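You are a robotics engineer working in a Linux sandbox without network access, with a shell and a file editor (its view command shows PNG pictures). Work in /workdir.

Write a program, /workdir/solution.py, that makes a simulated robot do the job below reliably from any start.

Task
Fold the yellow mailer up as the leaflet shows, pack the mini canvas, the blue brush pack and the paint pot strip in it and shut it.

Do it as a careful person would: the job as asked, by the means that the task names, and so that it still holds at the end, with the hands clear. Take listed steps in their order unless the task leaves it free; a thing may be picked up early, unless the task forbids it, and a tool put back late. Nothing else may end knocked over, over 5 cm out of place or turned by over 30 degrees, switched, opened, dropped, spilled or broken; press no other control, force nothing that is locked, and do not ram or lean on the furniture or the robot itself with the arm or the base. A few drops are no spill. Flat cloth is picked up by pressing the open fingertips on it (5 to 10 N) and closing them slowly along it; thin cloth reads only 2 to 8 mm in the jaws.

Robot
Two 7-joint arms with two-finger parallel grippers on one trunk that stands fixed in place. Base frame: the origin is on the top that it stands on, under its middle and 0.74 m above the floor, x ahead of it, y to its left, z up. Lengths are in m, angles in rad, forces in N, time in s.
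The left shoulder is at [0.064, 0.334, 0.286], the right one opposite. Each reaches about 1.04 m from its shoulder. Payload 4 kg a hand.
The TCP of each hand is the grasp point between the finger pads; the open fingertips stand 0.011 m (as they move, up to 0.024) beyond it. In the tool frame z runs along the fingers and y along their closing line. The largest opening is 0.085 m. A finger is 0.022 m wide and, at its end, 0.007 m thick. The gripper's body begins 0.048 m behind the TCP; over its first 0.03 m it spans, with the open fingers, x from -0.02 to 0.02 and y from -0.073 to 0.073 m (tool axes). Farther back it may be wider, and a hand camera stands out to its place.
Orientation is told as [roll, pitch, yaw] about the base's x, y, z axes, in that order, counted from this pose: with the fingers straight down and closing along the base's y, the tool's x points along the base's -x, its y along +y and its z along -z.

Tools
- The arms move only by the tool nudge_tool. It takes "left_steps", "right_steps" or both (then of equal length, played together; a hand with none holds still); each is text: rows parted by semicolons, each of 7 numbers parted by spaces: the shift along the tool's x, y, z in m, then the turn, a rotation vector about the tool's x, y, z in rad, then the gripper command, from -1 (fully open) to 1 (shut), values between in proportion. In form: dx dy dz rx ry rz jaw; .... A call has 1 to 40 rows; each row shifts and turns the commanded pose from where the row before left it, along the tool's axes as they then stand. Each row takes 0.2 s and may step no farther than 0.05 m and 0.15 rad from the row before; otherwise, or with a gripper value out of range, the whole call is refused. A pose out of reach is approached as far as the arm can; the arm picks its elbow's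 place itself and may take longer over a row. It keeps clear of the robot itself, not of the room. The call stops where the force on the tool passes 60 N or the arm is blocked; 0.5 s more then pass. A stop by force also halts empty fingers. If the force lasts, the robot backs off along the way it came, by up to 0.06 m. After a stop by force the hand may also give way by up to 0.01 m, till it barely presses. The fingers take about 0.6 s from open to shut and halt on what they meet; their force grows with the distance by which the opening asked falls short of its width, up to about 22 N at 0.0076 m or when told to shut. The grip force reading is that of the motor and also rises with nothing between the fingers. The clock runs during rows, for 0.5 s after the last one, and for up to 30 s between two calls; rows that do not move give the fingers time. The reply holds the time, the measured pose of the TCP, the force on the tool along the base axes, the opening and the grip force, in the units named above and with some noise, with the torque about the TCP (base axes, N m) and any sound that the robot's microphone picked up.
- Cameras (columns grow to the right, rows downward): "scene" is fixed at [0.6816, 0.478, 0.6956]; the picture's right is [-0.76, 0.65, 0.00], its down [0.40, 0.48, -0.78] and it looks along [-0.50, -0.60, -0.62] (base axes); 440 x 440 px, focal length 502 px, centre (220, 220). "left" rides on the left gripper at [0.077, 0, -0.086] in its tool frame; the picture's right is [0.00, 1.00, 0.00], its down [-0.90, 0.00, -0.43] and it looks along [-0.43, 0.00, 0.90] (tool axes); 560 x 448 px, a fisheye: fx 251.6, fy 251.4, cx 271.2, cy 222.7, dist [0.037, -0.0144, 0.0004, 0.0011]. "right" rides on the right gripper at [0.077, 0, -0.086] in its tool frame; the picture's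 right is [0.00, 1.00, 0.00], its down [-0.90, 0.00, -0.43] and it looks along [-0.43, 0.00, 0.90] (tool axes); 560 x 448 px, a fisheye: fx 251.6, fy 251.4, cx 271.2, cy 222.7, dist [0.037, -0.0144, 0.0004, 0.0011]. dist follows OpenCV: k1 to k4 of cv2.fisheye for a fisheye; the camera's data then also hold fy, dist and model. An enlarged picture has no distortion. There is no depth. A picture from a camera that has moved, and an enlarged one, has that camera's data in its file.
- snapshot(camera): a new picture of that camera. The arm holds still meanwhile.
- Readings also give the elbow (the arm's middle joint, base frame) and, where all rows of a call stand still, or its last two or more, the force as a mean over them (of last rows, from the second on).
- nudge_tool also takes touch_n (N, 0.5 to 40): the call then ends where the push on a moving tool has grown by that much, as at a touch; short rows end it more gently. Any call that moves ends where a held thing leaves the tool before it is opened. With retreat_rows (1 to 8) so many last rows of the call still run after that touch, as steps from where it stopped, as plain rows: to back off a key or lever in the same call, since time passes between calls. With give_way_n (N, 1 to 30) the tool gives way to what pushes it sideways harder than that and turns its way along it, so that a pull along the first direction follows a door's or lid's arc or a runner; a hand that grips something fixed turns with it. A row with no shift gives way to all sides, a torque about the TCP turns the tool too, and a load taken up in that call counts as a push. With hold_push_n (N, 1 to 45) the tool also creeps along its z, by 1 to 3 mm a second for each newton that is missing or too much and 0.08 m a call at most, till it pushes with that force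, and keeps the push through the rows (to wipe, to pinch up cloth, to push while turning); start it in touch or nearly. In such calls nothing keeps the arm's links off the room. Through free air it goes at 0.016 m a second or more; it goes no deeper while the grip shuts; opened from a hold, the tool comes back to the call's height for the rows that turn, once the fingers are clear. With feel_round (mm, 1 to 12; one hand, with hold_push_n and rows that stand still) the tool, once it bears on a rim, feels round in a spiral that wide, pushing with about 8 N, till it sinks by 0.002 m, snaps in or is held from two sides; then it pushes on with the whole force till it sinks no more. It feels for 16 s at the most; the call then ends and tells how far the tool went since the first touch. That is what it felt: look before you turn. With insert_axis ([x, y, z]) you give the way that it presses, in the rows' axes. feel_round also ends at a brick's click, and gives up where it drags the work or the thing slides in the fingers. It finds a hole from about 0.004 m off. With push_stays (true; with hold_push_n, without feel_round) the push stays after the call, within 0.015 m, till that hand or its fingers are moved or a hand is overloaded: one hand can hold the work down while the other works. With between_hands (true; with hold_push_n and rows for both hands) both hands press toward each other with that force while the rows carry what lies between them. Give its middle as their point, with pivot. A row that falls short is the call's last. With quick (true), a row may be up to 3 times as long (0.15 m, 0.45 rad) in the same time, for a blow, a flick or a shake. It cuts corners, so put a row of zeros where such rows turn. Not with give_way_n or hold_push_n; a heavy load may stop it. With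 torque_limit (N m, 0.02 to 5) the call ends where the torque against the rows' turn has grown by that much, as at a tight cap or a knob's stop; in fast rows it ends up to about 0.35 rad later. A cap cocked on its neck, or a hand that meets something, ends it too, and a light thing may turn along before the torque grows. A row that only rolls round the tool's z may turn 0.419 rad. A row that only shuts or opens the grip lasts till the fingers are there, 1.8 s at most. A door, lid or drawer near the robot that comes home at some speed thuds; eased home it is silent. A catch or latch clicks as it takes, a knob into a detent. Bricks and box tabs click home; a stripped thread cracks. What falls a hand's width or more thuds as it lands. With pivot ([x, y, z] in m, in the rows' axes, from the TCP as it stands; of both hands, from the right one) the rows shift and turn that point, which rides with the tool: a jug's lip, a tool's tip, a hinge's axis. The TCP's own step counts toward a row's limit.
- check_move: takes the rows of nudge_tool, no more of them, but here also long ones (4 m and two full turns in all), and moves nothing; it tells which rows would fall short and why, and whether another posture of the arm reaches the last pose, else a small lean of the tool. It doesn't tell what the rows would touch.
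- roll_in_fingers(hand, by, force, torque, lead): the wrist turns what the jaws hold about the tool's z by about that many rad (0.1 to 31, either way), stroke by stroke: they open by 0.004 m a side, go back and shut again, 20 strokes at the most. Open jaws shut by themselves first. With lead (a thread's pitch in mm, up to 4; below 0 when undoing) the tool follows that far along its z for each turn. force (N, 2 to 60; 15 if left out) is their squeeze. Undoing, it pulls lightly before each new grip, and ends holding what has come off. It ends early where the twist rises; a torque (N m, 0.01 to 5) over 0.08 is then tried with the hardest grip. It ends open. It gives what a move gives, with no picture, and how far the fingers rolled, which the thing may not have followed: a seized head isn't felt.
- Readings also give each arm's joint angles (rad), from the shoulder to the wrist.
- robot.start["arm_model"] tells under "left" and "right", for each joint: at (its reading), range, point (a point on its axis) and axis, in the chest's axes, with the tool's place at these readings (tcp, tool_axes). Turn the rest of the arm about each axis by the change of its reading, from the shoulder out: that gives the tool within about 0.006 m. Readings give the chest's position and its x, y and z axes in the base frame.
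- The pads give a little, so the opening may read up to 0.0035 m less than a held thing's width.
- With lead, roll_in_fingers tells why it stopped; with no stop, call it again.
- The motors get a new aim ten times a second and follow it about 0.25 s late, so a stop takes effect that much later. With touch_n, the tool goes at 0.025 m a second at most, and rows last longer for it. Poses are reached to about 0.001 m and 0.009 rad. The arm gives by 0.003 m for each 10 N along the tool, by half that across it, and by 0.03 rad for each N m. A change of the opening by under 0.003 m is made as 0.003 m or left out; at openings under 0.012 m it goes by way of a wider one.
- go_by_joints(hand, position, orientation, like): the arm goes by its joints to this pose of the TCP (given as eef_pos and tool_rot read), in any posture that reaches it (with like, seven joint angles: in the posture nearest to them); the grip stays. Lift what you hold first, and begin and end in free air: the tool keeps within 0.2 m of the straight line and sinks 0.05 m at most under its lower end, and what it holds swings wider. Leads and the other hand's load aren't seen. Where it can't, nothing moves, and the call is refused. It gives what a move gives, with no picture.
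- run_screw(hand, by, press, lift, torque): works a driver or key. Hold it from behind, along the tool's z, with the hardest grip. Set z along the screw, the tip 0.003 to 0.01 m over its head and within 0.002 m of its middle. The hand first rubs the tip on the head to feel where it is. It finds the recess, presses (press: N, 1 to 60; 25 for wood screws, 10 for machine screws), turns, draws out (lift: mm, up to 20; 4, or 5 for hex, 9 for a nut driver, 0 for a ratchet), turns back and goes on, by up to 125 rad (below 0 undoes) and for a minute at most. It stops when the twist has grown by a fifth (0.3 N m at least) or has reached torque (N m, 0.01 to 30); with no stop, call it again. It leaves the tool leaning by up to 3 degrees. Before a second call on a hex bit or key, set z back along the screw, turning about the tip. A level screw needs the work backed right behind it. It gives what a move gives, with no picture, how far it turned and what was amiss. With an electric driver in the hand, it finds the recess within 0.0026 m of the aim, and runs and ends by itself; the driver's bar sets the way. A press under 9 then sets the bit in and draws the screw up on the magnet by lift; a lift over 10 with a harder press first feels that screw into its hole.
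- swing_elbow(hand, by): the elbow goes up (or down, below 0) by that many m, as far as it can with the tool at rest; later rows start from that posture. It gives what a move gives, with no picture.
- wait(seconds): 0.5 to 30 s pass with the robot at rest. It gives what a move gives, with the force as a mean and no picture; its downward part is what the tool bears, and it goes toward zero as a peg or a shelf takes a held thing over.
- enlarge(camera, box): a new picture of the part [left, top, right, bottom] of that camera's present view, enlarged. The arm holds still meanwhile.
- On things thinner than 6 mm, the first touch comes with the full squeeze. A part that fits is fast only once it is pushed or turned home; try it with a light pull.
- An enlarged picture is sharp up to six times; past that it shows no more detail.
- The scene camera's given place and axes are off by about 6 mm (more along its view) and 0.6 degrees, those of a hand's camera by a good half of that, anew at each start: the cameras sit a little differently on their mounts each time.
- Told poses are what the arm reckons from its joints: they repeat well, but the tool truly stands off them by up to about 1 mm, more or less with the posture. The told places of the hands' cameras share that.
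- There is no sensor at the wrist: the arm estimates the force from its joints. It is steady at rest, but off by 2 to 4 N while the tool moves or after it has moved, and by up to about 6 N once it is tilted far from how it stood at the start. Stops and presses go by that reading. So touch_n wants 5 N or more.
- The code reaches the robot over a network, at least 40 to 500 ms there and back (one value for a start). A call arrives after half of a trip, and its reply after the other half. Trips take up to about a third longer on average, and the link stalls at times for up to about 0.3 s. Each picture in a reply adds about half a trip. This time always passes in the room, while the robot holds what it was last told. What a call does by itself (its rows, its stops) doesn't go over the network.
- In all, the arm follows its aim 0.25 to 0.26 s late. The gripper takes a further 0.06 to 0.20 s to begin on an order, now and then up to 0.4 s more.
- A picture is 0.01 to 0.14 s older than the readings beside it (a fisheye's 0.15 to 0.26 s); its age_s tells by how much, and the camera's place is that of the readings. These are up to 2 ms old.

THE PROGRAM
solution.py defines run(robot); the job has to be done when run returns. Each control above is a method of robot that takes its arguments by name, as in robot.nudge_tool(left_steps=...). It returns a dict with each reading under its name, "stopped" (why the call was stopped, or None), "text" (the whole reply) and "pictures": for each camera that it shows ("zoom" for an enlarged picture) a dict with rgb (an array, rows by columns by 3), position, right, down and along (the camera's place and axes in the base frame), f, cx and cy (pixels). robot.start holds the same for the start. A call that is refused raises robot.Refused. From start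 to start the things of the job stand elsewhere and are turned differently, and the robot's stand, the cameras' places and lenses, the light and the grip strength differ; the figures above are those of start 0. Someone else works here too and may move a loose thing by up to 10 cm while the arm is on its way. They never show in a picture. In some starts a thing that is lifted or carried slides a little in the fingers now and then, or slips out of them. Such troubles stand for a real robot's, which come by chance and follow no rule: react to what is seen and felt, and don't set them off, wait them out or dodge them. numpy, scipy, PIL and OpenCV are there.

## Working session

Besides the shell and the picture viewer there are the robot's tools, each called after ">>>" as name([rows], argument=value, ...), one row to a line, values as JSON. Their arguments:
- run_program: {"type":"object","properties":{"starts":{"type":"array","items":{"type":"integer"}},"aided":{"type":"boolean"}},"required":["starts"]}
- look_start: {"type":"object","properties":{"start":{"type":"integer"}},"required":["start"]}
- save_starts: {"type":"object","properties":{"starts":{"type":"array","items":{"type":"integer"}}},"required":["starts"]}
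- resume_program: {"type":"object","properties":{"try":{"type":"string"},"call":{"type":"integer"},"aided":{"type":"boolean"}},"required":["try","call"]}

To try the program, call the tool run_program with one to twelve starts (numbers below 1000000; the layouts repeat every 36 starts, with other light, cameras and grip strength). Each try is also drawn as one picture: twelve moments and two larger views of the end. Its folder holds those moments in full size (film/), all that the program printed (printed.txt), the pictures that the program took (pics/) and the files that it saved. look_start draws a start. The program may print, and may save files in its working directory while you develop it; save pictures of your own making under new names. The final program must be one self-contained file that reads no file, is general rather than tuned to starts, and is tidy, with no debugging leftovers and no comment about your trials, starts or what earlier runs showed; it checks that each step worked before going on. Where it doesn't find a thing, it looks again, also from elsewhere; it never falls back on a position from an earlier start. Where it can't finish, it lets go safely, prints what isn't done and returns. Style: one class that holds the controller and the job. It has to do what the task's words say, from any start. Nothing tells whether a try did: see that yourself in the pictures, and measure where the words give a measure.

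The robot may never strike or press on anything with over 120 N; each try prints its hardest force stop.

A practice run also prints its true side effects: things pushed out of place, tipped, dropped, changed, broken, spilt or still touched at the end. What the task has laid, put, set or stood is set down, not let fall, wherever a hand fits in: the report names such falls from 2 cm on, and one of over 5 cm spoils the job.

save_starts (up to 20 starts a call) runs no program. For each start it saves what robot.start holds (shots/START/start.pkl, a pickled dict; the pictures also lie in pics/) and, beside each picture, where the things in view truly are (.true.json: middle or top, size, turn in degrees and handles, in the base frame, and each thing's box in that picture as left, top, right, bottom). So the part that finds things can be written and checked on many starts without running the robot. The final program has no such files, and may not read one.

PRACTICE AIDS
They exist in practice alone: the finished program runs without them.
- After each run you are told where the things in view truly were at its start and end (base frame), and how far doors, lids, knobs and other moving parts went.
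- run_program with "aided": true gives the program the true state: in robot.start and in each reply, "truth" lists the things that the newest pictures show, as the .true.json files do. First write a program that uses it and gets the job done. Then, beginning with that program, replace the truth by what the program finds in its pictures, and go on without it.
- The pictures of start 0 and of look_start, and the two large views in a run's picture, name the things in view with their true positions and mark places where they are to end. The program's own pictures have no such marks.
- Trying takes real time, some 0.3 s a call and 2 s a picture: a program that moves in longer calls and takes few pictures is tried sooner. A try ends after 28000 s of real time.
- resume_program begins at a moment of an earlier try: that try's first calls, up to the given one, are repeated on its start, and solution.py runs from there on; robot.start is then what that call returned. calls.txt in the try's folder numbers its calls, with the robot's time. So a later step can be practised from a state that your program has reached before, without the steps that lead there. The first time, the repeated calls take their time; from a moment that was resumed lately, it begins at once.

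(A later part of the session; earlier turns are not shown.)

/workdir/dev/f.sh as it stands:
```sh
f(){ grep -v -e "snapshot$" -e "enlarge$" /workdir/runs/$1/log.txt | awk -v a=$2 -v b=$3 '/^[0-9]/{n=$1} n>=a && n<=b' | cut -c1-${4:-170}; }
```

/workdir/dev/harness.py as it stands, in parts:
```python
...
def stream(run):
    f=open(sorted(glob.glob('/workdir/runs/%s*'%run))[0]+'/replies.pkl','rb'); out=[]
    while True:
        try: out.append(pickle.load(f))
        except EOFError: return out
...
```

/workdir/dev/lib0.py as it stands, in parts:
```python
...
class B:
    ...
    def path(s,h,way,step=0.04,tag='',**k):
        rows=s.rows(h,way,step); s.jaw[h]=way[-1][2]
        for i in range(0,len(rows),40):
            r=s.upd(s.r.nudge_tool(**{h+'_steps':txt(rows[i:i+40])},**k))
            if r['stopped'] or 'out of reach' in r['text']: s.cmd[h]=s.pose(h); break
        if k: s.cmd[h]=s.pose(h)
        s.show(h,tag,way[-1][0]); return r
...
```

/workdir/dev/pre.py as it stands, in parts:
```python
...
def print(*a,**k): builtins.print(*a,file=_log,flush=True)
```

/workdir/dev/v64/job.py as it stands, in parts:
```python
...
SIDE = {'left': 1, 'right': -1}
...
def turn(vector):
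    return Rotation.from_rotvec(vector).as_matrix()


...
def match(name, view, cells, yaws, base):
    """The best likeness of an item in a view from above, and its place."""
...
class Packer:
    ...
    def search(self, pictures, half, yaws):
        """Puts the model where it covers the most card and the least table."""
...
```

```bash
cd /workdir; . dev/f.sh; f 064_start114 200 364 150 | grep -E " R tip|right" | cut -c1-130
```

```text
200 380 rise<hover R tip[-21 -89 297] e[0 1 1] F[-1 -1 -1] w0.0
201 382 hover<withdraw R tip[-300 -54 308] e[0 -1 -1] F[2 -1 0] w85.0
211 406 approach<fold_front_ear R tip[-143 -76 179] e[0 0 0] F[-1 -2 2] w50.4
215 409 approach<fold_front_ear R tip[-142 -76 47] e[1 0 0] F[1 1 2] w50.4
216 410 pinch<fold_front_ear R tip[-143 -77 47] e[0 -1 1] F[1 1 2] w3.1 box(328, -142, 90, 0)
217 411 fold_front_ear<fold_tray R tip[-143 -77 47] e[0 -1 1] F[1 1 0] w3.1
218 418 overbend<fold_front_ear R tip[-61 -52 50] e[-2 0 1] F[-4 0 3] w3.6 lfe=156 fw=84
220 427 overbend<fold_front_ear R tip[-100 -25 51] e[0 -1 0] F[-1 -1 0] w3.6 lfe=92
221 428 fold_front_ear<fold_tray R tip[-99 -25 51] e[1 -1 0] F[1 -1 0] w24.7
222 429 rise<fold_tray R tip[-100 -24 176] e[0 0 0] F[0 1 -1] w24.7
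226 433 approach<lift_edge R tip[-178 94 177] e[0 -1 0] F[2 -1 -1] w0.0
230 435 approach<lift_edge R tip[-178 95 10] e[0 0 0] F[1 0 1] w0.0
231 437 lift_edge<fold_back_ear R tip[-171 95 1] e[-5 0 2] F[-17 2 8] w0.0 box(328, -141, 90, 0)
232 440 lift_edge<fold_back_ear R tip[-160 96 35] e[-3 1 1] F[-11 -1 4] w0.0 lbe=35
233 442 overbend<fold_back_ear R tip[-66 96 15] e[0 1 0] F[1 0 2] w0.0 lbe=166
235 446 overbend<fold_back_ear R tip[-112 95 47] e[-1 0 0] F[2 0 -1] w0.0 lbe=90
236 447 fold_back_ear<fold_tray R tip[-126 95 46] e[0 0 -1] F[2 0 -1] w0.0
237 448 rise<fold_tray R tip[-125 96 177] e[0 1 -1] F[1 0 -1] w0.0
241 451 approach<lift_edge R tip[-277 -1 175] e[0 -1 -1] F[1 -1 0] w0.0
245 455 approach<lift_edge R tip[-277 0 8] e[0 0 0] F[1 -1 1] w0.0
246 457 lift_edge<bend_side R tip[-272 -1 -2] e[-7 0 1] F[-14 2 1] w0.0
247 459 lift_edge<bend_side R tip[-256 -2 45] e[-4 -2 2] F[-9 -1 3] w0.0 liw=20 lwt=16 box(329, -140, 90, 0)
248 464 bend_side<fold_tray R tip[-89 0 109] e[0 0 1] F[0 0 -1] w0.0 lwt=0 liw=31 box(329, -138, 91, 0)
250 469 bend_side<fold_tray R tip[-236 0 52] e[-1 0 0] F[2 1 -1] w0.0
251 470 rise<fold_tray R tip[-236 0 180] e[0 0 1] F[2 -1 -2] w0.0
255 473 approach<lift_edge R tip[-277 -1 174] e[-1 0 -1] F[1 0 1] w0.0
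259 476 approach<lift_edge R tip[-277 1 9] e[0 1 1] F[0 -1 2] w0.0
260 478 lift_edge<bend_side R tip[-275 1 -2] e[-10 1 1] F[-24 4 0] w0.0
261 481 lift_edge<bend_side R tip[-252 1 44] e[0 1 1] F[-1 0 -1] w0.0 liw=39 lwt=4
262 486 bend_side<fold_tray R tip[-89 2 109] e[0 2 1] F[0 -1 2] w0.0 liw=56 lwt=10 low=78
264 491 bend_side<fold_tray R tip[-235 2 52] e[0 1 0] F[2 -2 -1] w0.0 liw=32 lwt=3 low=39
265 492 rise<fold_tray R tip[-236 1 180] e[-1 1 1] F[3 -1 -1] w0.0
271 501 approach<hold_floor R tip[-36 38 189] e[-1 0 0] F[0 -3 0] w84.8
275 505 approach<hold_floor R tip[-34 38 8] e[1 0 0] F[0 0 1] w84.8
276 507 press<hold_floor R tip[-34 37 2] e[1 -1 -6] F[0 0 20] w85.0
310 566 rise<approach R tip[-25 37 64] e[0 -1 -125] F[-1 -2 0] w84.8 STOP stopped in row 2 (right hand): the held thing left the t
311 567 rise<approach R tip[-24 37 189] e[1 0 0] F[0 0 -1] w84.8
312 569 approach<hold_floor R tip[-26 -8 179] e[-1 0 -1] F[1 0 0] w54.9
313 570 raise_elbow<approach swing_elbow right [-0.2 0.3 -0.8 2. 0.2 0.9 -0.8] -> [0. 0.2 -0.6 2. 0.1 0.9 -0.7] ['right hand out o
317 573 approach<hold_floor R tip[-25 -7 8] e[0 1 0] F[0 -1 1] w54.9
318 575 press<hold_floor R tip[-24 -8 2] e[1 0 -6] F[-1 4 28] w57.2
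333 596 rise<fold_tray R tip[-28 -4 69] e[0 1 -150] F[0 -1 -1] w54.9 STOP stopped in row 3 (right hand): the held thing left the t
334 597 rise<fold_tray R tip[-28 -4 221] e[0 1 1] F[1 -1 0] w54.9
336 604 approach<roll_side R tip[-269 0 230] e[0 0 -1] F[3 0 0] w82.7 row=43 box(325, -145, 88, 0)
340 607 approach<roll_side R tip[-269 0 57] e[1 0 -2] F[3 1 1] w82.7
341 616 roll_side<lock_side R tip[-103 1 25] e[2 1 -1] F[6 2 -1] w9.1 liw=122 low=90 lwt=57 lfe=90 box(324, -148, 87, 0)
342 616 grip<roll_side R tip[-103 1 25] e[2 1 -1] F[6 1 -2] w9.1 box(324, -149, 87, 0)
343 618 grip<roll_side R tip[-103 1 25] e[2 1 -2] F[2 0 0] w16.1 liw=120 lwt=55 box(324, -148, 87, 0)
344 619 lock_side<fold_tray R tip[-100 0 9] e[1 0 -1] F[1 0 3] w16.1 liw=122 lwt=52 box(323, -147, 87, 0)
345 622 press<lock_side R tip[-99 0 7] e[1 0 -3] F[2 3 18] w16.4 liw=112 lwt=62
346 624 lock_side<fold_tray R tip[-101 -1 7] e[-1 -1 9] F[-3 -1 6] w9.1 liw=116 lwt=64 box(323, -146, 87, 0)
347 627 lock_side<fold_tray R tip[-99 -1 6] e[0 -1 8] F[-1 2 26] w16.1 liw=109 lwt=69
348 630 lock_side<fold_tray R tip[-101 -1 6] e[-1 -1 8] F[-1 0 10] w9.1 liw=111 box(323, -145, 87, 0)
349 633 lock_side<fold_tray R tip[-99 -1 5] e[1 -1 7] F[-1 2 26] w16.1 ['heard: click, click'] liw=94 lwt=87
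350 636 press<lock_side R tip[-99 -1 5] e[1 -1 7] F[0 2 27] w16.1 liw=91 lwt=89
```

```bash
cd /workdir; for d in runs/064* runs/057_start{77,82,83,86,87,88}; do echo $d; grep -A2 -m1 "lift_edge<bend_side R" $d/log.txt | cut -c1-130;  grep -A2 -m1 "lift_edge<bend_side L" $d/log.txt | cut -c1-130; done | sed 's/lift_edge<bend_side//; s/bend_side<fold_tray/   /; s/ w0.0//'
```

```text
runs/064_start105
188 426  R tip[-269 0 0] e[-4 0 3] F[-4 0 6]
189 429  R tip[-255 0 45] e[-5 0 1] F[-7 0 2] liw=18 lwt=18
190 434     R tip[-89 0 109] e[-1 0 1] F[-2 -2 -1] liw=24 lwt=10 low=89 box(379, -278, 90, 0)
226 507  L tip[270 -1 0] e[5 -1 3] F[9 0 9]
227 509  L tip[257 -1 43] e[5 -1 0] F[9 -2 4] riw=20 rwt=15
228 514     L tip[89 0 109] e[0 0 1] F[1 1 1] riw=18 rwt=6 row=89 low=44 box(378, -289, 89, 0)
runs/064_start108
167 312  R tip[-269 -1 0] e[-4 -1 3] F[-6 0 7]
168 315  R tip[-256 -2 45] e[-5 -2 2] F[-8 -2 4] liw=20 lwt=15
169 319     R tip[-90 0 109] e[-1 0 1] F[-3 -1 -1] lwt=7 low=90 box(380, -137, 90, 0)
220 397  L tip[268 -2 0] e[3 -2 3] F[7 -1 9]
221 400  L tip[255 -2 44] e[5 -2 1] F[9 -3 4] riw=21 rwt=15
222 404     L tip[89 0 108] e[0 0 0] F[3 0 1] riw=17 rwt=8 row=90 low=44 box(380, -143, 90, 0)
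runs/064_start110
167 330  R tip[-269 -2 0] e[-4 -2 3] F[-5 1 4]
168 332  R tip[-256 -2 44] e[-5 -2 1] F[-7 0 1] liw=18 lwt=17
169 336     R tip[-91 -1 108] e[-2 -1 1] F[-1 -2 0] liw=16 lwt=12 low=91 lfe=95 box(381, -141, 90, 0)
220 418  L tip[269 0 -1] e[4 0 2] F[9 -1 9]
221 421  L tip[256 0 43] e[6 0 0] F[9 -2 4] riw=20 rwt=15
222 425     L tip[89 1 108] e[0 1 0] F[1 -1 2] riw=54 row=69 low=44 box(381, -154, 89, 0)
runs/064_start111
157 289  R tip[-269 0 0] e[-4 0 3] F[-5 1 5]
158 292  R tip[-255 0 44] e[-5 0 1] F[-8 1 3] liw=20 lwt=16
159 296     R tip[-91 1 109] e[-2 0 1] F[0 0 4] lwt=8 low=90 box(383, -138, 90, 0)
210 381  L tip[269 -1 0] e[4 -1 3] F[11 -1 6]
211 384  L tip[255 -1 45] e[5 -1 1] F[11 1 4] riw=21 rwt=15
212 388     L tip[88 1 109] e[0 1 1] F[1 2 0] riw=18 rwt=6 row=90 low=44 box(383, -145, 90, 0)
runs/064_start114
246 457  R tip[-272 -1 -2] e[-7 0 1] F[-14 2 1]
247 459  R tip[-256 -2 45] e[-4 -2 2] F[-9 -1 3] liw=20 lwt=16 box(329, -140, 90, 0)
248 464     R tip[-89 0 109] e[0 0 1] F[0 0 -1] lwt=0 liw=31 box(329, -138, 91, 0)
298 543  L tip[266 0 -1] e[1 0 2] F[7 0 11]
299 546  L tip[252 0 43] e[4 0 0] F[11 0 5] riw=20 rwt=15 box(329, -139, 91, 0)
300 550     L tip[88 0 108] e[-1 0 0] F[-2 -1 1] riw=17 rwt=7 row=89 low=37 box(328, -147, 90, 0)
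runs/064_start117
188 379  R tip[-269 -1 0] e[-4 -1 3] F[-8 1 8]
189 382  R tip[-256 -2 44] e[-5 -2 1] F[-9 1 3] liw=20 lwt=15
190 386     R tip[-89 1 108] e[0 1 0] F[-1 -1 1] liw=26 lwt=7 low=90 box(382, -139, 90, 0)
241 477  L tip[268 0 -1] e[3 0 2] F[5 1 8]
242 479  L tip[255 0 43] e[5 0 0] F[11 -2 4] riw=20 rwt=15
243 484     L tip[89 1 107] e[0 1 -1] F[2 -1 0] riw=15 rwt=7 row=90 low=44 box(382, -148, 90, 0)
runs/064_start125
238 520  R tip[-268 -1 0] e[-3 -1 3] F[-6 0 2]
239 523  R tip[-254 -2 45] e[-5 -2 1] F[-7 -2 3] liw=21 lwt=15
240 527     R tip[-89 0 108] e[0 0 0] F[-2 -2 1] liw=30 lwt=9 low=88 box(382, -192, 90, 0)
276 602  L tip[269 0 0] e[4 0 3] F[8 0 7]
277 604  L tip[255 0 45] e[5 -1 1] F[9 1 4] riw=21 rwt=15
278 609     L tip[89 0 110] e[1 0 2] F[2 -1 2] riw=18 rwt=8 row=91 rfe=92 box(382, -196, 89, 0)
runs/064_start126
177 379  R tip[-269 -1 0] e[-4 -1 3] F[-6 -2 3]
178 382  R tip[-255 -1 45] e[-4 -1 2] F[-9 -2 1] liw=21 lwt=15
179 387     R tip[-90 0 108] e[-1 0 0] F[-2 0 -1] lwt=11 low=90
230 482  L tip[269 -1 0] e[4 -1 3] F[6 0 9]
231 484  L tip[256 -1 43] e[6 -1 0] F[9 0 5] riw=20 rwt=15
232 489     L tip[89 0 107] e[0 0 0] F[0 1 1] rwt=6 row=90 low=45 box(383, -149, 90, 0)
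runs/064_start127
179 362  R tip[-269 -1 -1] e[-3 -1 2] F[-9 0 4]
180 364  R tip[-254 -1 45] e[-4 -1 2] F[-10 1 2] liw=22 lwt=15
181 369     R tip[-88 0 108] e[0 0 0] F[-1 1 0] liw=29 lwt=7 low=89 box(382, -139, 90, 0)
232 453  L tip[269 -1 -1] e[4 -1 2] F[8 0 8]
233 455  L tip[256 -1 43] e[6 -1 0] F[11 0 3] riw=20 rwt=15
234 460     L tip[90 1 107] e[1 1 -1] F[4 0 -1] riw=16 rwt=9 row=90 box(382, -143, 89, 0)
runs/064_start128
212 418  R tip[-269 -2 0] e[-3 -2 3] F[-6 1 8]
213 420  R tip[-255 -2 44] e[-5 -2 1] F[-8 0 4] liw=21 lwt=15
214 425     R tip[-89 0 108] e[0 0 0] F[0 5 1] liw=24 lwt=7 low=90 box(381, -137, 90, 0)
265 510  L tip[269 0 0] e[4 0 3] F[10 0 12]
266 512  L tip[256 -1 44] e[5 -1 1] F[10 1 4] riw=21 rwt=15
267 517     L tip[89 0 108] e[0 0 0] F[2 -1 -1] riw=17 rwt=8 row=90 rfe=92 low=44 box(381, -144, 90, 0)
runs/064_start129
259 491  R tip[-270 0 -4] e[-5 0 -1] F[-12 1 0]
260 493  R tip[-255 -2 45] e[-3 -1 1] F[-11 -1 5] liw=21 lwt=14 box(329, -140, 90, 0)
261 498     R tip[-88 0 108] e[1 0 0] F[1 -1 0] rbe=89 lwt=-1 liw=28 box(329, -131, 91, 0)
310 578  L tip[268 -1 0] e[3 -1 3] F[8 0 7]
311 580  L tip[255 -1 44] e[5 -1 0] F[8 0 3] riw=20 rwt=15
312 586     L tip[89 0 108] e[1 0 0] F[3 0 0] riw=13 rwt=7 row=90 rfe=91 low=38 box(329, -139, 90, 0)
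runs/064_start130
177 367  R tip[-269 -2 0] e[-4 -1 3] F[-8 0 7]
178 370  R tip[-255 -2 45] e[-5 -2 1] F[-8 -1 1] liw=21 lwt=15
179 375     R tip[-90 -1 108] e[-1 -1 0] F[-1 0 2] lwt=10 low=90 box(381, -139, 91, 0)
231 465  L tip[268 0 0] e[3 0 3] F[9 -1 8]
232 468  L tip[255 0 43] e[5 0 0] F[10 0 4] riw=21 rwt=14
233 472     L tip[89 1 107] e[0 1 -1] F[3 -2 1] riw=19 rwt=8 row=90 box(382, -145, 91, 0)
runs/057_start77
265 512  R tip[-268 -1 0] e[-3 -1 3] F[-5 3 5]
266 515  R tip[-254 -2 44] e[-5 -2 1] F[-8 1 1] liw=20 lwt=16 box(380, -142, 90, 0)
267 520     R tip[-89 0 108] e[0 0 0] F[-1 1 -2] liw=27 lwt=9 low=89 box(380, -141, 90, 0)
304 584  L tip[270 -1 -1] e[5 0 2] F[9 3 9]
305 587  L tip[257 -1 43] e[5 -1 0] F[9 1 3] riw=20 rwt=15
306 592     L tip[89 0 108] e[0 0 0] F[1 0 0] riw=18 rwt=9 row=92 rfe=103 box(380, -143, 90, 0)
runs/057_start82
176 402  R tip[-269 -2 -1] e[-4 -2 2] F[-4 1 5]
177 404  R tip[-255 -2 44] e[-5 -2 1] F[-7 2 3] liw=21 lwt=16
178 409     R tip[-90 -1 109] e[-1 -1 1] F[0 2 1] lwt=8 low=90 box(380, -142, 90, 0)
229 509  L tip[269 -2 0] e[4 -2 3] F[10 -1 9]
230 512  L tip[256 -2 44] e[5 -2 1] F[10 -1 1] riw=20 rwt=15
231 517     L tip[89 -1 107] e[1 -1 0] F[3 -2 -1] riw=16 rwt=11 row=91 rfe=97 low=45 box(380, -148, 90, 0)
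runs/057_start83
168 396  R tip[-269 -1 0] e[-4 -1 3] F[-8 2 8]
169 399  R tip[-256 -1 44] e[-5 -1 1] F[-9 -1 4] liw=21 lwt=15
170 404     R tip[-89 1 108] e[0 1 0] F[-1 -2 -2] lwt=10 low=91 lfe=98 box(344, -140, 90, 0)
220 504  L tip[269 -1 0] e[4 -1 3] F[10 0 9]
221 507  L tip[256 -1 43] e[5 -1 0] F[12 0 5] riw=20 rwt=15
222 512     L tip[89 0 108] e[0 0 0] F[1 -1 1] riw=18 rwt=6 row=90 low=45 box(344, -151, 90, 0)
runs/057_start86
217 430  R tip[-269 -1 0] e[-4 -1 3] F[-5 1 9]
218 432  R tip[-255 -1 44] e[-5 -1 1] F[-7 0 6] liw=20 lwt=16
219 437     R tip[-90 0 109] e[-1 0 1] F[1 1 4] liw=26 lwt=9 low=88 box(382, -140, 90, 0)
256 499  L tip[269 -1 0] e[4 -1 3] F[8 0 10]
257 501  L tip[256 -1 44] e[5 -1 0] F[10 -1 3] riw=20 rwt=15
258 506     L tip[89 0 109] e[1 0 1] F[1 -1 2] riw=18 rwt=8 row=91 lbe=88 rfe=97 box(382, -143, 90, 0)
runs/057_start87
261 485  R tip[-268 -1 0] e[-3 -1 3] F[-7 0 8]
262 488  R tip[-254 -1 44] e[-4 -1 1] F[-9 1 5] liw=21 lwt=15
263 492     R tip[-88 1 108] e[1 0 0] F[-2 1 -1] liw=27 lwt=6 low=90 box(381, -140, 90, 0)
299 552  L tip[269 -1 -1] e[4 -1 2] F[10 0 7]
300 554  L tip[256 -1 44] e[5 -1 0] F[11 -1 5] riw=21 rwt=15
301 559     L tip[89 0 108] e[0 0 0] F[3 -1 0] rwt=9 row=91 rfe=99 box(382, -142, 90, 0)
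runs/057_start88
217 437  R tip[-269 -1 0] e[-4 -1 3] F[-7 1 9]
218 439  R tip[-256 -1 44] e[-5 -1 1] F[-9 2 4] liw=20 lwt=16
219 444     R tip[-90 -1 108] e[-1 -1 0] F[-2 -1 1] lwt=8 low=90 box(381, -138, 90, 0)
270 525  L tip[268 -1 0] e[3 -1 3] F[5 0 9]
271 527  L tip[255 -1 44] e[5 -1 1] F[10 -1 5] riw=20 rwt=15
272 532     L tip[89 0 108] e[0 0 0] F[2 0 -1] riw=24 rwt=8 row=87 low=44 box(381, -145, 90, 0)
```

```bash
cd /workdir; . dev/f.sh; f 064_start108 303 347 170; echo; f 064_start125 383 401 170; echo; f 064_start128 349 372 170
```

```text
303 547 reaches<choose check_move ['every row is in reach']
CHOSE right [0.065 0.104 0.023] ((0, 0, -20),) n 31 top 0.32
304 555 pick<pack R tip[343 232 106] e[-1 -2 -3] F[1 -1 -1] w85.0
FIND mini canvas 1.35 [ 65. 104. 143.] [ 0.  2. -0.]
306 557 pick<pack R tip[344 233 31] e[0 -1 -3] F[0 0 -2] w85.0 canvas[77 46 8 144 0]
307 558 pick<pack R tip[344 232 10] e[0 -2 -3] F[2 0 -1] w85.0
308 560 grip<pick R tip[344 235 1] e[0 1 1] F[0 1 8] w0.0 canvas[80 45 8 141 0]
309 561 pick<pack R tip[343 232 16] e[-1 -2 -3] F[0 -1 -1] w0.0
310 562 grip<pick R tip[343 232 30] e[-1 -2 -3] F[0 -1 -2] w85.0
311 564 rise<hover R tip[345 232 306] e[1 -2 -3] F[0 0 -1] w85.0
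312 570 hover<park R tip[-281 -50 309] e[0 1 0] F[1 -2 -2] w85.0
313 570 reaches<choose check_move ['every row is in reach']
CHOSE right [0.065 0.104 0.023] ((0, 0, -20),) n 31 top 0.32
314 578 pick<pack R tip[344 235 106] e[0 2 -3] F[0 0 -2] w85.0
FIND mini canvas 1.31 [ 82.  45. 140.] [1. 2. 0.]
316 581 rise<hover R tip[344 235 307] e[0 2 -2] F[-1 0 -2] w85.0
317 587 hover<park R tip[-279 -51 312] e[1 0 3] F[0 0 0] w85.0
318 587 reaches<choose check_move ['every row is in reach']
CHOSE left [0.086 0.044 0.026] ((3.141592653589793, -15, 20),) n 28 top 0.32
319 594 pick<pack L tip[285 216 110] e[1 1 1] F[-2 -1 2] w85.0
FIND mini canvas 1.29 [ 80.  44. 140.] [-1.  1.  0.]
321 596 pick<pack L tip[284 217 38] e[1 0 1] F[-1 0 1] w85.0
322 598 pick<pack L tip[283 217 16] e[0 0 2] F[-1 -1 2] w85.0
323 599 grip<pick L tip[284 219 10] e[0 0 2] F[-1 -1 2] w62.9 canvas[82 43 8 144 0]
324 600 pick<pack L tip[284 219 29] e[1 1 1] F[-1 -1 -2] w62.9 canvas[82 44 28 144 0]
325 601 grip<pick L tip[284 217 36] e[1 1 1] F[-1 -1 -1] w85.0 canvas[82 44 8 151 0]
326 603 rise<hover L tip[284 217 311] e[1 1 2] F[-1 -2 -1] w85.0
327 609 hover<park L tip[759 -52 310] e[0 0 1] F[-3 -2 2] w85.0
328 609 reaches<choose check_move ['every row is in reach']
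CHOSE left [0.085 0.042 0.026] ((3.141592653589793, -15, 20),) n 28 top 0.32
329 616 pick<pack L tip[285 217 107] e[2 0 -2] F[-1 -1 2] w85.0
FIND mini canvas 1.28 [ 82.  45. 152.] [-1.  1.  0.]
331 618 pick<pack L tip[286 215 35] e[1 0 -1] F[-1 0 0] w85.0
332 620 pick<pack L tip[286 215 13] e[1 0 -1] F[-2 0 2] w85.0
333 621 grip<pick L tip[287 217 7] e[1 0 -1] F[-2 -1 1] w62.4 canvas[83 47 8 156 0]
334 622 pick<pack L tip[287 217 26] e[2 0 -1] F[-1 -1 -1] w62.4 canvas[82 47 28 156 0]
335 624 grip<pick L tip[287 215 34] e[1 0 -1] F[-1 -1 -1] w85.0 canvas[83 47 8 164 0]
336 626 rise<hover L tip[286 215 308] e[1 0 -1] F[-1 1 -1] w85.0
337 631 hover<park L tip[759 -52 309] e[0 0 0] F[-2 0 1] w85.0
338 633 unwind<hover go_by_joints left [-0.2 0.1 0.4 1.7 -0. 1.3 0.6] -> [-0.7 0.1 -0.2 1.7 0. 1.3 0.6]
339 633 reaches<choose check_move ['every row is in reach']
CHOSE right [0.089 0.041 0.026] ((0, 25, 0),) n 26 top 0.32
340 640 pick<pack R tip[284 212 110] e[1 -2 0] F[-3 -1 -1] w85.0
FIND mini canvas 1.30 [ 85.  49. 163.] [ 2.  2. -1.]
342 642 pick<pack R tip[289 208 37] e[1 -2 -1] F[-2 0 0] w85.0
343 643 pick<pack R tip[289 208 15] e[1 -2 -1] F[-2 -2 1] w85.0
344 645 grip<pick R tip[289 211 7] e[0 -3 -1] F[-2 -2 1] w54.0 canvas[83 50 8 163 0]
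345 646 pick<pack R tip[290 211 27] e[1 -3 0] F[0 0 -2] w54.0 canvas[84 50 28 163 0]
346 646 reaches<choose check_move ['every row is in reach']
CHOSE right [0.14  0.106 0.32 ] (array([0.14  , 0.115 , 1.5708]),) n 16 top 0.32
347 653 put_aside<pack R tip[355 156 51] e[0 -3 -1] F[-1 -1 0] w54.0 canvas[143 119 51 90 0]

383 818 reaches<choose check_move ['every row is in reach']
CHOSE left [0.176 0.44  0.028] ((0, 35, 0),) n 23 top 0.32
384 824 pick<pack L tip[671 123 106] e[0 0 1] F[1 -3 3] w64.0
FIND blue brush pack 1.22 [173. 428.  90.] [ 2.  1. -2.]
FIND blue brush pack 0.91 [173. 428.  90.] [ 2.  1. -2.]
386 827 rise<hover L tip[672 123 306] e[0 1 1] F[2 -1 2] w64.0
387 832 hover<park L tip[760 -52 308] e[0 -1 -1] F[0 0 0] w85.0
388 832 reaches<choose check_move ['every row is in reach']
CHOSE left [0.173 0.442 0.028] ((3.141592653589793, 35, 0),) n 23 top 0.32
389 838 pick<pack L tip[673 127 105] e[0 0 -1] F[0 -2 2] w64.0
FIND blue brush pack 1.56 [173. 427. 272.] [ 2. -1. -0.]
FIND blue brush pack 0.99 [173. 428. 270.] [ 2.  1. -2.]
391 842 rise<hover L tip[673 127 305] e[0 1 0] F[0 -2 0] w64.0
392 847 hover<park L tip[761 -52 308] e[0 -1 -1] F[1 0 2] w85.0
393 847 reaches<choose check_move ['every row is in reach']
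CHOSE left [0.173 0.44  0.028] ((0, 35, 0),) n 23 top 0.32
394 854 pick<pack L tip[671 127 105] e[0 1 0] F[1 -2 1] w64.0
FIND blue brush pack 1.57 [173. 427. 272.] [ 2. -1. -0.]
FIND blue brush pack 1.00 [173. 427. 272.] [ 2. -1. -0.]
396 857 pick<pack L tip[672 127 35] e[1 1 0] F[1 -3 2] w64.0
397 859 pick<pack L tip[672 127 14] e[1 0 0] F[1 -1 1] w64.0
398 861 grip<pick L tip[669 127 9] e[1 1 0] F[1 -1 1] w33.1
399 862 pick<pack L tip[669 127 28] e[1 0 -1] F[1 -2 0] w33.1 brush[172 428 28 -89 0]
400 862 reaches<choose check_move ['every row is in reach']
CHOSE left [0.169 0.626 0.32 ] (array([0.16  , 0.635 , 2.3562]),) n 41 top 0.32
401 876 put_aside<pack L tip[878 139 51] e[1 1 1] F[-2 0 1] w33.6 brush[159 636 52 135 9]

349 675 reaches<choose check_move ['every row is in reach']
CHOSE left [0.342 0.277 0.023] ((3.141592653589793, 0, 0),) n 24 top 0.32
350 682 pick<pack L tip[516 -41 110] e[0 -1 1] F[2 -2 2] w85.0
FIND mini canvas 1.33 [340. 277.  90.] [-1.  1.  0.]
352 684 pick<pack L tip[515 -39 35] e[-1 -1 1] F[1 0 2] w85.0 canvas[310 289 8 95 0]
353 686 pick<pack L tip[516 -39 15] e[-1 0 3] F[1 1 5] w85.0 canvas[254 311 8 108 0]
354 688 grip<pick L tip[516 -38 1] e[-1 0 2] F[2 0 1] w0.0 canvas[261 314 8 102 0]
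355 689 pick<pack L tip[516 -39 21] e[-1 -1 1] F[2 0 0] w0.0
356 690 grip<pick L tip[515 -39 33] e[-1 -1 1] F[2 1 1] w84.3
357 692 rise<hover L tip[516 -38 310] e[0 1 2] F[1 -1 2] w84.3
358 697 hover<park L tip[760 -48 309] e[1 0 1] F[1 -2 1] w84.3
359 697 reaches<choose check_move ['every row is in reach']
CHOSE left [0.34  0.277 0.023] ((3.141592653589793, 0, 0),) n 24 top 0.32
360 704 pick<pack L tip[516 -37 109] e[-1 1 1] F[1 -1 1] w84.3
FIND mini canvas 0.94 [262. 312. 102.] [ 1. -2. -0.]
362 706 rise<hover L tip[516 -38 309] e[0 1 1] F[1 1 1] w84.3
363 711 hover<park L tip[759 -48 308] e[0 0 0] F[-1 -3 1] w84.3
364 711 reaches<choose check_move ['every row is in reach']
CHOSE right [0.263 0.307 0.026] ((0, 15, 0),) n 35 top 0.32
365 720 pick<pack R tip[549 40 109] e[1 1 0] F[1 2 2] w84.7
FIND mini canvas 1.36 [260. 315. 102.] [-1.  1. -0.]
FIND mini canvas 0.81 [350. 367. 180.] [89. 53. 78.]
367 722 pick<pack R tip[553 42 36] e[1 1 0] F[3 1 0] w84.7
368 724 pick<pack R tip[552 42 14] e[0 1 0] F[2 2 0] w84.7
369 725 grip<pick R tip[554 43 6] e[0 1 0] F[2 2 0] w53.9
370 726 pick<pack R tip[554 42 26] e[0 1 0] F[1 3 0] w53.9 canvas[260 315 28 101 0]
371 726 reaches<choose check_move ['every row is in reach']
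CHOSE right [0.34 0.21 0.32] (array([0.34  , 0.215 , 1.5708]),) n 6 top 0.32
372 731 put_aside<pack R tip[454 -38 49] e[0 0 -1] F[4 3 0] w53.9 canvas[340 214 52 90 0]
```

```bash
cd /workdir; cat > dev/carry.py <<'E'
import sys; sys.path.insert(0,'/workdir/dev')
from harness import *
# heights of carries, from the commanded rows while the jaws hold an item
for d in sorted(glob.glob('/workdir/runs/%s*'%sys.argv[1])):
    S=stream(os.path.basename(d)); st=S[0][1]; out=[]
    for i,r in enumerate(S[1:],1):
        if r[0]=='nudge_tool':
            for h in SIDE:
                if h+'_steps' in r[2] and 0.022<st[h+'_gripper_width']<0.066:
                    rows=np.array([[float(v) for v in x.split()] for x in r[2][h+'_steps'].split(';')])
                    if rows[:,6].min()<0.999: continue
                    p=np.array(st[h+'_eef_pos']); A=Rotation.from_euler('xyz',st[h+'_tool_rot']).as_matrix()@np.diag([-1.,1,-1]); zs=[];p0=p.copy()
                    for w in rows: p=p+A@w[:3]; A=A@turn(w[3:6]); zs.append(p[2])
                    if max(zs)>0.14: out.append('%d %s w%.0f %s->%s top %.2f'%(i,h,st[h+'_gripper_width']*1000,p0[:2].round(2),p[:2].round(2),max(zs)))
        if 'left_eef_pos' in r[1]: st=r[1]
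    print(os.path.basename(d),out)
E
python dev/carry.py 064; python dev/carry.py 057 | grep -v '\[\]'; python dev/carry.py 047 | grep -v '\[\]'
```

```text
064_start105 ['168 right w25 [ 0.4  -0.38]->[ 0.29 -0.46] top 0.20', '220 left w25 [ 0.41 -0.18]->[ 0.38 -0.  ] top 0.20', '467 left w60 [ 0.23 -0.21]->[ 0.23 -0.21] top 0.26', '491 right w60 [ 0.23 -0.26]->[ 0.23 -0.26] top 0.26']
064_start108 ['147 right w25 [ 0.4  -0.24]->[ 0.29 -0.32] top 0.20', '199 left w25 [ 0.4  -0.04]->[0.29 0.04] top 0.20', '426 left w60 [ 0.23 -0.21]->[ 0.23 -0.21] top 0.26', '451 right w60 [ 0.23 -0.26]->[ 0.23 -0.26] top 0.26']
064_start110 ['147 right w25 [ 0.41 -0.24]->[ 0.29 -0.32] top 0.20', '199 left w25 [ 0.41 -0.04]->[0.29 0.04] top 0.20', '378 left w60 [ 0.23 -0.21]->[ 0.23 -0.21] top 0.26', '403 right w60 [ 0.23 -0.26]->[ 0.23 -0.26] top 0.26']
064_start111 ['136 right w25 [ 0.41 -0.24]->[ 0.29 -0.32] top 0.20', '189 left w25 [ 0.41 -0.04]->[0.3  0.04] top 0.20', '393 left w60 [ 0.23 -0.21]->[ 0.23 -0.21] top 0.26', '418 right w60 [ 0.23 -0.27]->[ 0.23 -0.27] top 0.26']
064_start114 ['73 left w26 [ 0.2  -0.17]->[0.17 0.59] top 0.35', '74 left w26 [0.17 0.59]->[0.17 0.59] top 0.23', '226 right w25 [ 0.35 -0.24]->[ 0.24 -0.32] top 0.20', '292 left w25 [ 0.35 -0.04]->[0.32 0.14] top 0.20', '453 left w33 [0.09 0.7 ]->[0.31 0.03] top 0.35', '454 left w33 [0.31 0.03]->[0.31 0.03] top 0.19', '476 left w26 [0.17 0.59]->[0.31 0.03] top 0.35', '493 left w60 [ 0.23 -0.21]->[ 0.23 -0.21] top 0.26', '517 right w60 [ 0.23 -0.27]->[ 0.23 -0.27] top 0.26']
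064_start117 ['168 right w25 [ 0.41 -0.24]->[ 0.3  -0.32] top 0.20', '220 left w25 [ 0.41 -0.04]->[0.29 0.04] top 0.20', '437 left w60 [ 0.23 -0.21]->[ 0.23 -0.21] top 0.26', '461 right w60 [ 0.23 -0.27]->[ 0.23 -0.27] top 0.26']
064_start125 ['67 left w26 [ 0.05 -0.18]->[0.3  0.49] top 0.35', '218 right w25 [ 0.41 -0.29]->[ 0.29 -0.37] top 0.20', '270 left w25 [ 0.41 -0.09]->[0.39 0.08] top 0.20', '419 left w33 [0.16 0.64]->[0.43 0.32] top 0.35', '420 left w33 [0.43 0.31]->[0.31 0.03] top 0.35', '442 left w26 [0.3  0.49]->[0.35 0.09] top 0.35', '443 left w26 [0.35 0.09]->[0.31 0.03] top 0.35', '460 left w61 [ 0.23 -0.21]->[ 0.23 -0.21] top 0.26', '485 right w60 [ 0.23 -0.27]->[ 0.23 -0.27] top 0.26']
064_start126 ['157 right w25 [ 0.4  -0.24]->[ 0.29 -0.32] top 0.20', '209 left w25 [ 0.41 -0.04]->[0.29 0.04] top 0.20', '403 left w60 [ 0.23 -0.21]->[ 0.23 -0.21] top 0.26', '428 right w60 [ 0.22 -0.27]->[ 0.22 -0.27] top 0.26']
064_start127 ['159 right w25 [ 0.41 -0.24]->[ 0.29 -0.32] top 0.20', '211 left w25 [ 0.41 -0.04]->[0.3  0.04] top 0.20', '392 left w60 [ 0.23 -0.21]->[ 0.23 -0.21] top 0.26', '416 right w60 [ 0.23 -0.26]->[ 0.23 -0.26] top 0.26']
064_start128 ['192 right w25 [ 0.41 -0.24]->[ 0.29 -0.32] top 0.20', '244 left w25 [ 0.41 -0.04]->[0.29 0.04] top 0.20', '455 left w60 [ 0.23 -0.21]->[ 0.23 -0.21] top 0.26', '480 right w60 [ 0.23 -0.26]->[ 0.23 -0.26] top 0.26']
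064_start129 ['75 left w26 [ 0.02 -0.13]->[0.23 0.58] top 0.35', '76 left w26 [0.23 0.58]->[0.21 0.59] top 0.35', '239 right w25 [ 0.36 -0.24]->[ 0.24 -0.32] top 0.20', '305 left w25 [ 0.36 -0.03]->[0.32 0.15] top 0.20', '430 left w33 [0.04 0.63]->[0.31 0.03] top 0.35', '431 left w33 [0.31 0.03]->[0.31 0.03] top 0.27', '453 left w26 [0.21 0.59]->[0.31 0.03] top 0.35', '470 left w60 [ 0.23 -0.21]->[ 0.23 -0.21] top 0.26', '494 right w60 [ 0.23 -0.27]->[ 0.23 -0.27] top 0.26']
064_start130 ['157 right w25 [ 0.41 -0.24]->[ 0.29 -0.32] top 0.20', '210 left w25 [ 0.4  -0.04]->[0.29 0.04] top 0.20', '387 left w60 [ 0.23 -0.21]->[ 0.23 -0.21] top 0.26', '412 right w60 [ 0.23 -0.27]->[ 0.23 -0.27] top 0.26']
057_start77 ['66 left w26 [ 0.03 -0.16]->[0.26 0.6 ] top 0.35', '67 left w26 [0.25 0.6 ]->[0.13 0.63] top 0.35', '245 right w25 [ 0.4  -0.24]->[ 0.29 -0.32] top 0.20', '298 left w25 [ 0.41 -0.04]->[0.38 0.13] top 0.20', '441 left w34 [0.26 0.59]->[0.31 0.03] top 0.35', '463 left w26 [0.13 0.63]->[0.31 0.03] top 0.35', '481 left w61 [ 0.23 -0.21]->[ 0.23 -0.21] top 0.26', '505 right w60 [ 0.22 -0.26]->[ 0.22 -0.26] top 0.26']
057_start82 ['156 right w25 [ 0.4  -0.25]->[ 0.29 -0.32] top 0.20', '208 left w25 [ 0.41 -0.04]->[0.29 0.04] top 0.20', '383 left w60 [ 0.22 -0.21]->[ 0.22 -0.21] top 0.26', '407 right w60 [ 0.22 -0.26]->[ 0.22 -0.26] top 0.26']
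057_start83 ['148 right w25 [ 0.37 -0.24]->[ 0.26 -0.32] top 0.20', '200 left w25 [ 0.37 -0.04]->[0.26 0.04] top 0.20', '378 left w60 [ 0.22 -0.21]->[ 0.22 -0.21] top 0.26', '402 right w60 [ 0.22 -0.26]->[ 0.22 -0.26] top 0.26']
057_start86 ['197 right w25 [ 0.41 -0.24]->[ 0.29 -0.32] top 0.20', '250 left w25 [ 0.41 -0.04]->[0.38 0.14] top 0.20', '388 left w33 [0.14 0.59]->[0.31 0.03] top 0.35', '428 left w60 [ 0.23 -0.21]->[ 0.23 -0.21] top 0.26', '452 right w60 [ 0.23 -0.27]->[ 0.23 -0.27] top 0.26']
057_start87 ['65 left w26 [ 0.1  -0.18]->[0.21 0.64] top 0.35', '66 left w26 [0.21 0.63]->[0.13 0.65] top 0.35', '241 right w25 [ 0.4  -0.24]->[ 0.29 -0.32] top 0.20', '293 left w25 [ 0.41 -0.04]->[0.38 0.14] top 0.20', '452 left w33 [0.24 0.53]->[0.31 0.03] top 0.35', '474 left w26 [0.13 0.65]->[0.31 0.03] top 0.35', '475 left w26 [0.31 0.03]->[0.31 0.03] top 0.15', '492 left w61 [ 0.23 -0.21]->[ 0.23 -0.21] top 0.26', '516 right w60 [ 0.23 -0.25]->[ 0.23 -0.25] top 0.26']
057_start88 ['196 right w25 [ 0.4  -0.24]->[ 0.29 -0.32] top 0.20', '249 left w25 [ 0.41 -0.04]->[0.29 0.04] top 0.20', '429 left w60 [ 0.23 -0.21]->[ 0.23 -0.21] top 0.26', '454 right w60 [ 0.23 -0.26]->[ 0.23 -0.26] top 0.26']
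047_start37 ['128 right w25 [ 0.37 -0.24]->[ 0.26 -0.32] top 0.20', '180 left w25 [ 0.37 -0.04]->[0.26 0.04] top 0.20', '402 left w60 [ 0.22 -0.21]->[ 0.22 -0.21] top 0.26', '427 right w60 [ 0.22 -0.26]->[ 0.21 -0.26] top 0.26']
047_start40 ['240 right w25 [ 0.41 -0.24]->[ 0.3  -0.32] top 0.20', '293 left w25 [ 0.41 -0.04]->[0.39 0.14] top 0.20']
047_start43 ['147 right w25 [ 0.41 -0.24]->[ 0.29 -0.32] top 0.20', '199 left w25 [ 0.41 -0.04]->[0.29 0.04] top 0.20']
047_start44 ['125 right w25 [ 0.41 -0.25]->[ 0.3  -0.33] top 0.20', '177 left w25 [ 0.41 -0.05]->[0.29 0.03] top 0.20']
047_start48 ['147 right w25 [ 0.36 -0.24]->[ 0.25 -0.32] top 0.20', '200 left w25 [ 0.36 -0.03]->[0.26 0.04] top 0.20', '409 left w60 [ 0.22 -0.21]->[ 0.22 -0.21] top 0.26', '434 right w60 [ 0.22 -0.27]->[ 0.22 -0.27] top 0.26']
047_start53 ['67 left w26 [ 0.05 -0.18]->[0.3  0.49] top 0.35', '232 right w25 [ 0.4  -0.29]->[ 0.29 -0.37] top 0.20', '285 left w25 [ 0.41 -0.09]->[0.38 0.09] top 0.20']
047_start60 ['191 right w25 [ 0.41 -0.24]->[ 0.3  -0.32] top 0.20', '243 left w25 [ 0.4  -0.04]->[0.29 0.04] top 0.20', '357 left w54 [-0.01  0.2 ]->[0.21 0.05] top 0.35', '358 left w54 [0.21 0.05]->[0.21 0.12] top 0.35', '439 left w60 [ 0.23 -0.21]->[ 0.23 -0.21] top 0.26', '463 right w60 [ 0.23 -0.26]->[ 0.23 -0.26] top 0.26']
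047_start69 ['170 right w25 [ 0.41 -0.38]->[ 0.29 -0.46] top 0.20', '222 left w25 [ 0.41 -0.18]->[ 0.38 -0.  ] top 0.20', '434 left w60 [ 0.23 -0.21]->[ 0.23 -0.21] top 0.26', '459 right w60 [ 0.23 -0.27]->[ 0.23 -0.27] top 0.26']
```

```bash
cd /workdir; cat > dev/jumps.py <<'E'
import re,glob,sys,numpy as np
for d in sorted(sum([glob.glob('/workdir/runs/%s*'%a) for a in sys.argv[1:]],[])):
    last={}; out=[]; prev=[]
    for l in open(d+'/log.txt'):
        m=re.match(r'(\d+) (\d+) (\S*)',l)
        if not m: continue
        for name,v in re.findall(r'(box)\((.*?)\)',l)+re.findall(r'(canvas|brush|pot)\[(.*?)\]',l):
            v=np.array([float(x) for x in v.replace(',',' ').split()])
            if name in last and np.linalg.norm(v[:2]-last[name][:2])>20 and (name=='box' or (v[2]<15 and last[name][2]<15)):
                recent=' '.join(prev[-4:]+[m.group(3)])
                if not re.search('drag|slide|put_|set_down|pull',recent) or (name!='box' and 'put_' not in recent) or (name=='box' and not re.search('^(drag|slide|pull|rise<drag|rise<slide)',m.group(3))): out.append('%s %s %s %s->%s'%(m.group(1),m.group(3),name,last[name][:3].astype(int),v[:3].astype(int)))
            last[name]=v
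        if m.group(3) and 'snapshot' not in l and 'enlarge' not in l: prev.append(m.group(3))
    print(d[-12:],out)
E
python dev/jumps.py 047 057 064 | cut -c1-420
```

```text
/047_start37 []
/047_start40 ['359 rise<let_go box [ 377 -151   87]->[ 383 -130   96]']
/047_start43 []
/047_start44 ['284 pick<pack canvas [ 12 147   8]->[-38 170   8]', '285 pick<pack canvas [-38 170   8]->[-69 184   8]']
/047_start48 []
/047_start53 ['368 rise<let_go box [ 370 -203   84]->[ 349 -209   83]']
/047_start60 []
/047_start69 []
/057_start72 []
/057_start74 []
/057_start75 []
/057_start77 []
/057_start78 []
/057_start81 []
/057_start82 []
/057_start83 []
/057_start86 []
/057_start87 ['498 fold_wing<shut box [ 295 -239   89]->[ 316 -221   90]', '499 fold_wing<shut box [ 316 -221   90]->[ 296 -227   89]']
/057_start88 ['104 pick<clear pot [365 200   9]->[357 148   9]']
/057_start90 ['81 pick<clear pot [281 181   9]->[249 155   9]', '82 pick<clear pot [249 155   9]->[228 139   9]']
064_start105 []
064_start108 ['306 pick<pack canvas [ 65 102   8]->[77 46  8]']
064_start110 []
064_start111 []
064_start114 []
064_start117 []
064_start125 []
064_start126 []
064_start127 []
064_start128 ['352 pick<pack canvas [341 276   8]->[310 289   8]', '353 pick<pack canvas [310 289   8]->[254 311   8]']
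064_start129 []
064_start130 []
```

```bash
cd /workdir; . dev/f.sh; f 057_start87 486 530 170; f 064_start117 436 455 170
```

```text
486 878 rise<approach L tip[-13 2 297] e[0 0 0] F[0 1 0] w34.8
487 884 approach<hold_tuck L tip[25 68 301] e[0 0 0] F[0 -1 0] w60.7
FIT approach<hold_tuck<shut 397 [ 0.2  0.4 -0.1] 
491 886 approach<hold_tuck L tip[25 68 236] e[0 0 0] F[0 -1 1] w60.7
492 888 pinch<hold_tuck L tip[25 68 236] e[0 0 0] F[0 -1 0] w3.0 l=0
493 893 approach<fold_wing R tip[-136 98 195] e[-1 0 -1] F[-1 2 -3] w20.4 box(295, -239, 89, 0)
FIT approach<fold_wing<shut 274 [ 0.6 -0.4  0.2] 
497 896 approach<fold_wing R tip[-134 99 145] e[1 0 0] F[0 1 -1] w20.4 pot[294 -238 44 -91 0]
498 898 fold_wing<shut R tip[-64 63 145] e[0 0 0] F[-5 2 -3] w71.8 tf=5 llw=123 l=-3 box(316, -221, 90, 4) canvas[316 -217 17 0 4] brush[317 -220 33 -90 4] pot[314 -220 5
499 900 fold_wing<shut R tip[-55 63 144] e[0 1 -1] F[-1 2 -3] w10.0 tf=0 llw=166 l=-1 box(296, -227, 89, 0) canvas[296 -223 11 -1 0] brush[299 -226 27 -91 0] pot[297 -225
500 904 fold_wing<shut wait
501 906 fold_wing<shut R tip[-135 35 145] e[0 0 0] F[1 2 -1] w85.0 llw=95 box(296, -226, 89, 0)
502 907 rise<shut R tip[-134 36 191] e[1 1 -1] F[-2 4 -4] w85.0
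FIT measure<measure<shut 278 [-0.4 -0.3 -0.2] llw 98/95
MEASURE ('wing', -1) 98 true 95.3 [0, 2888, 2129, 1322, 1123, 1196, 1175, 861, 657, 392, 122, 28, 262, 467]
506 910 grip<shut L tip[13 69 241] e[0 0 0] F[0 0 -1] w59.9
507 911 rise<hover L tip[13 68 300] e[0 -1 0] F[1 0 1] w59.6
508 915 hover<withdraw L tip[301 -77 308] e[0 0 -1] F[-1 -1 -1] w85.0
509 916 rise<approach R tip[-146 35 312] e[0 -1 0] F[1 2 -3] w85.0
510 925 approach<hold_tuck R tip[-25 69 301] e[0 1 1] F[2 -1 -1] w60.3
511 928 raise_elbow<approach swing_elbow right [-1.4 -0.8 -0.7 2. -0.5 1.7 -0.8] -> [-0.3 -0.4 -0.4 2.1 -0.2 1.4 -1.7] ['right hand out of reach, approached as far as the
FIT approach<hold_tuck<shut 293 [-2.5  0.1 -0.3] llw 98/95
515 930 approach<hold_tuck R tip[-24 68 236] e[1 0 0] F[1 2 0] w60.3
516 932 pinch<hold_tuck R tip[-25 68 236] e[0 0 0] F[1 1 -2] w3.3
517 938 approach<fold_wing L tip[136 99 196] e[1 0 0] F[2 -1 1] w20.4 box(296, -227, 89, 0)
518 939 raise_elbow<approach swing_elbow left [0.2 0.2 -0.9 2.3 -1.2 0.2 1.7] -> [0.5 0.2 -0.5 2.3 -1.3 0.3 1.9] ['left hand out of reach, approached as far as the arm ca
FIT approach<fold_wing<shut 229 [-2.   1.9 -0.3] llw 98/95
522 942 approach<fold_wing L tip[135 99 145] e[0 0 0] F[0 -1 -1] w20.4
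523 945 fold_wing<shut L tip[64 62 145] e[0 -1 0] F[3 -2 0] w70.3 rlw=136 tf=3 l=-3 box(305, -230, 88, 1) canvas[305 -226 12 -2 1] brush[308 -228 28 -92 1] pot[305 -228 4
524 947 fold_wing<shut L tip[55 62 145] e[0 0 0] F[0 -3 0] w8.9 rlw=172 tf=0 l=-1 box(296, -226, 89, 0) canvas[296 -222 11 -1 0] brush[299 -225 27 -91 0] pot[296 -224 44 
525 950 fold_wing<shut wait box(295, -226, 89, 0)
526 953 fold_wing<shut L tip[136 35 144] e[1 0 -1] F[1 -1 0] w85.0 rlw=99 box(295, -227, 89, 0)
527 954 rise<shut L tip[136 35 191] e[1 0 -1] F[1 0 -1] w85.0
FIT measure<measure<shut 207 [-2.2  1.1 -0.3] llw 100/95
MEASURE ('wing', 1) 99 true 99.0 [3, 3302, 2721, 1994, 1271, 1112, 1086, 839, 627, 377, 146, 0, 117, 296]
436 854 approach<hold_tuck L tip[26 69 236] e[1 1 0] F[0 0 1] w60.1
437 856 pinch<hold_tuck L tip[26 69 236] e[1 1 0] F[1 -2 0] w2.9
438 860 approach<fold_wing R tip[-135 97 196] e[1 -1 -1] F[0 0 0] w20.3 box(299, -240, 90, 0)
FIT approach<fold_wing<shut 424 [ 0.6 -0.8  0.3] 
442 864 approach<fold_wing R tip[-135 99 145] e[0 0 0] F[1 0 0] w20.3 bw=90
443 867 fold_wing<shut R tip[-64 63 145] e[0 0 0] F[0 -1 0] w70.5 llw=133 tf=2 l=-2 box(303, -239, 91, 0) canvas[307 -239 11 1 0] brush[307 -235 27 -89 0] pot[308 -242 44
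444 869 fold_wing<shut R tip[-56 63 144] e[-1 0 -1] F[4 -2 -1] w9.9 llw=170 tf=0 box(299, -241, 90, 0) canvas[303 -241 11 1 0] brush[303 -237 27 -90 0] pot[304 -243 44 -8
445 873 fold_wing<shut wait
446 875 fold_wing<shut R tip[-136 35 145] e[-1 0 0] F[2 -1 0] w85.0 llw=98 l=0
447 876 rise<shut R tip[-135 36 191] e[0 1 0] F[0 -1 -1] w85.0 box(298, -241, 90, 0)
FIT measure<measure<shut 378 [ 0.8 -0.9  0.5] 
MEASURE ('wing', -1) 100 true 98.5 [1, 2713, 2117, 1379, 778, 752, 761, 604, 538, 361, 140, 0, 102, 234]
451 880 grip<shut L tip[27 67 241] e[0 0 0] F[1 -2 2] w59.5
452 882 rise<hover L tip[27 67 301] e[0 0 0] F[0 -2 0] w59.5
453 886 hover<withdraw L tip[300 -83 310] e[1 0 1] F[1 -1 1] w85.0
454 887 rise<approach R tip[-135 35 312] e[-1 -1 0] F[0 -1 -1] w85.0
455 896 approach<hold_tuck R tip[-25 68 301] e[0 0 0] F[-1 -2 0] w60.3
```

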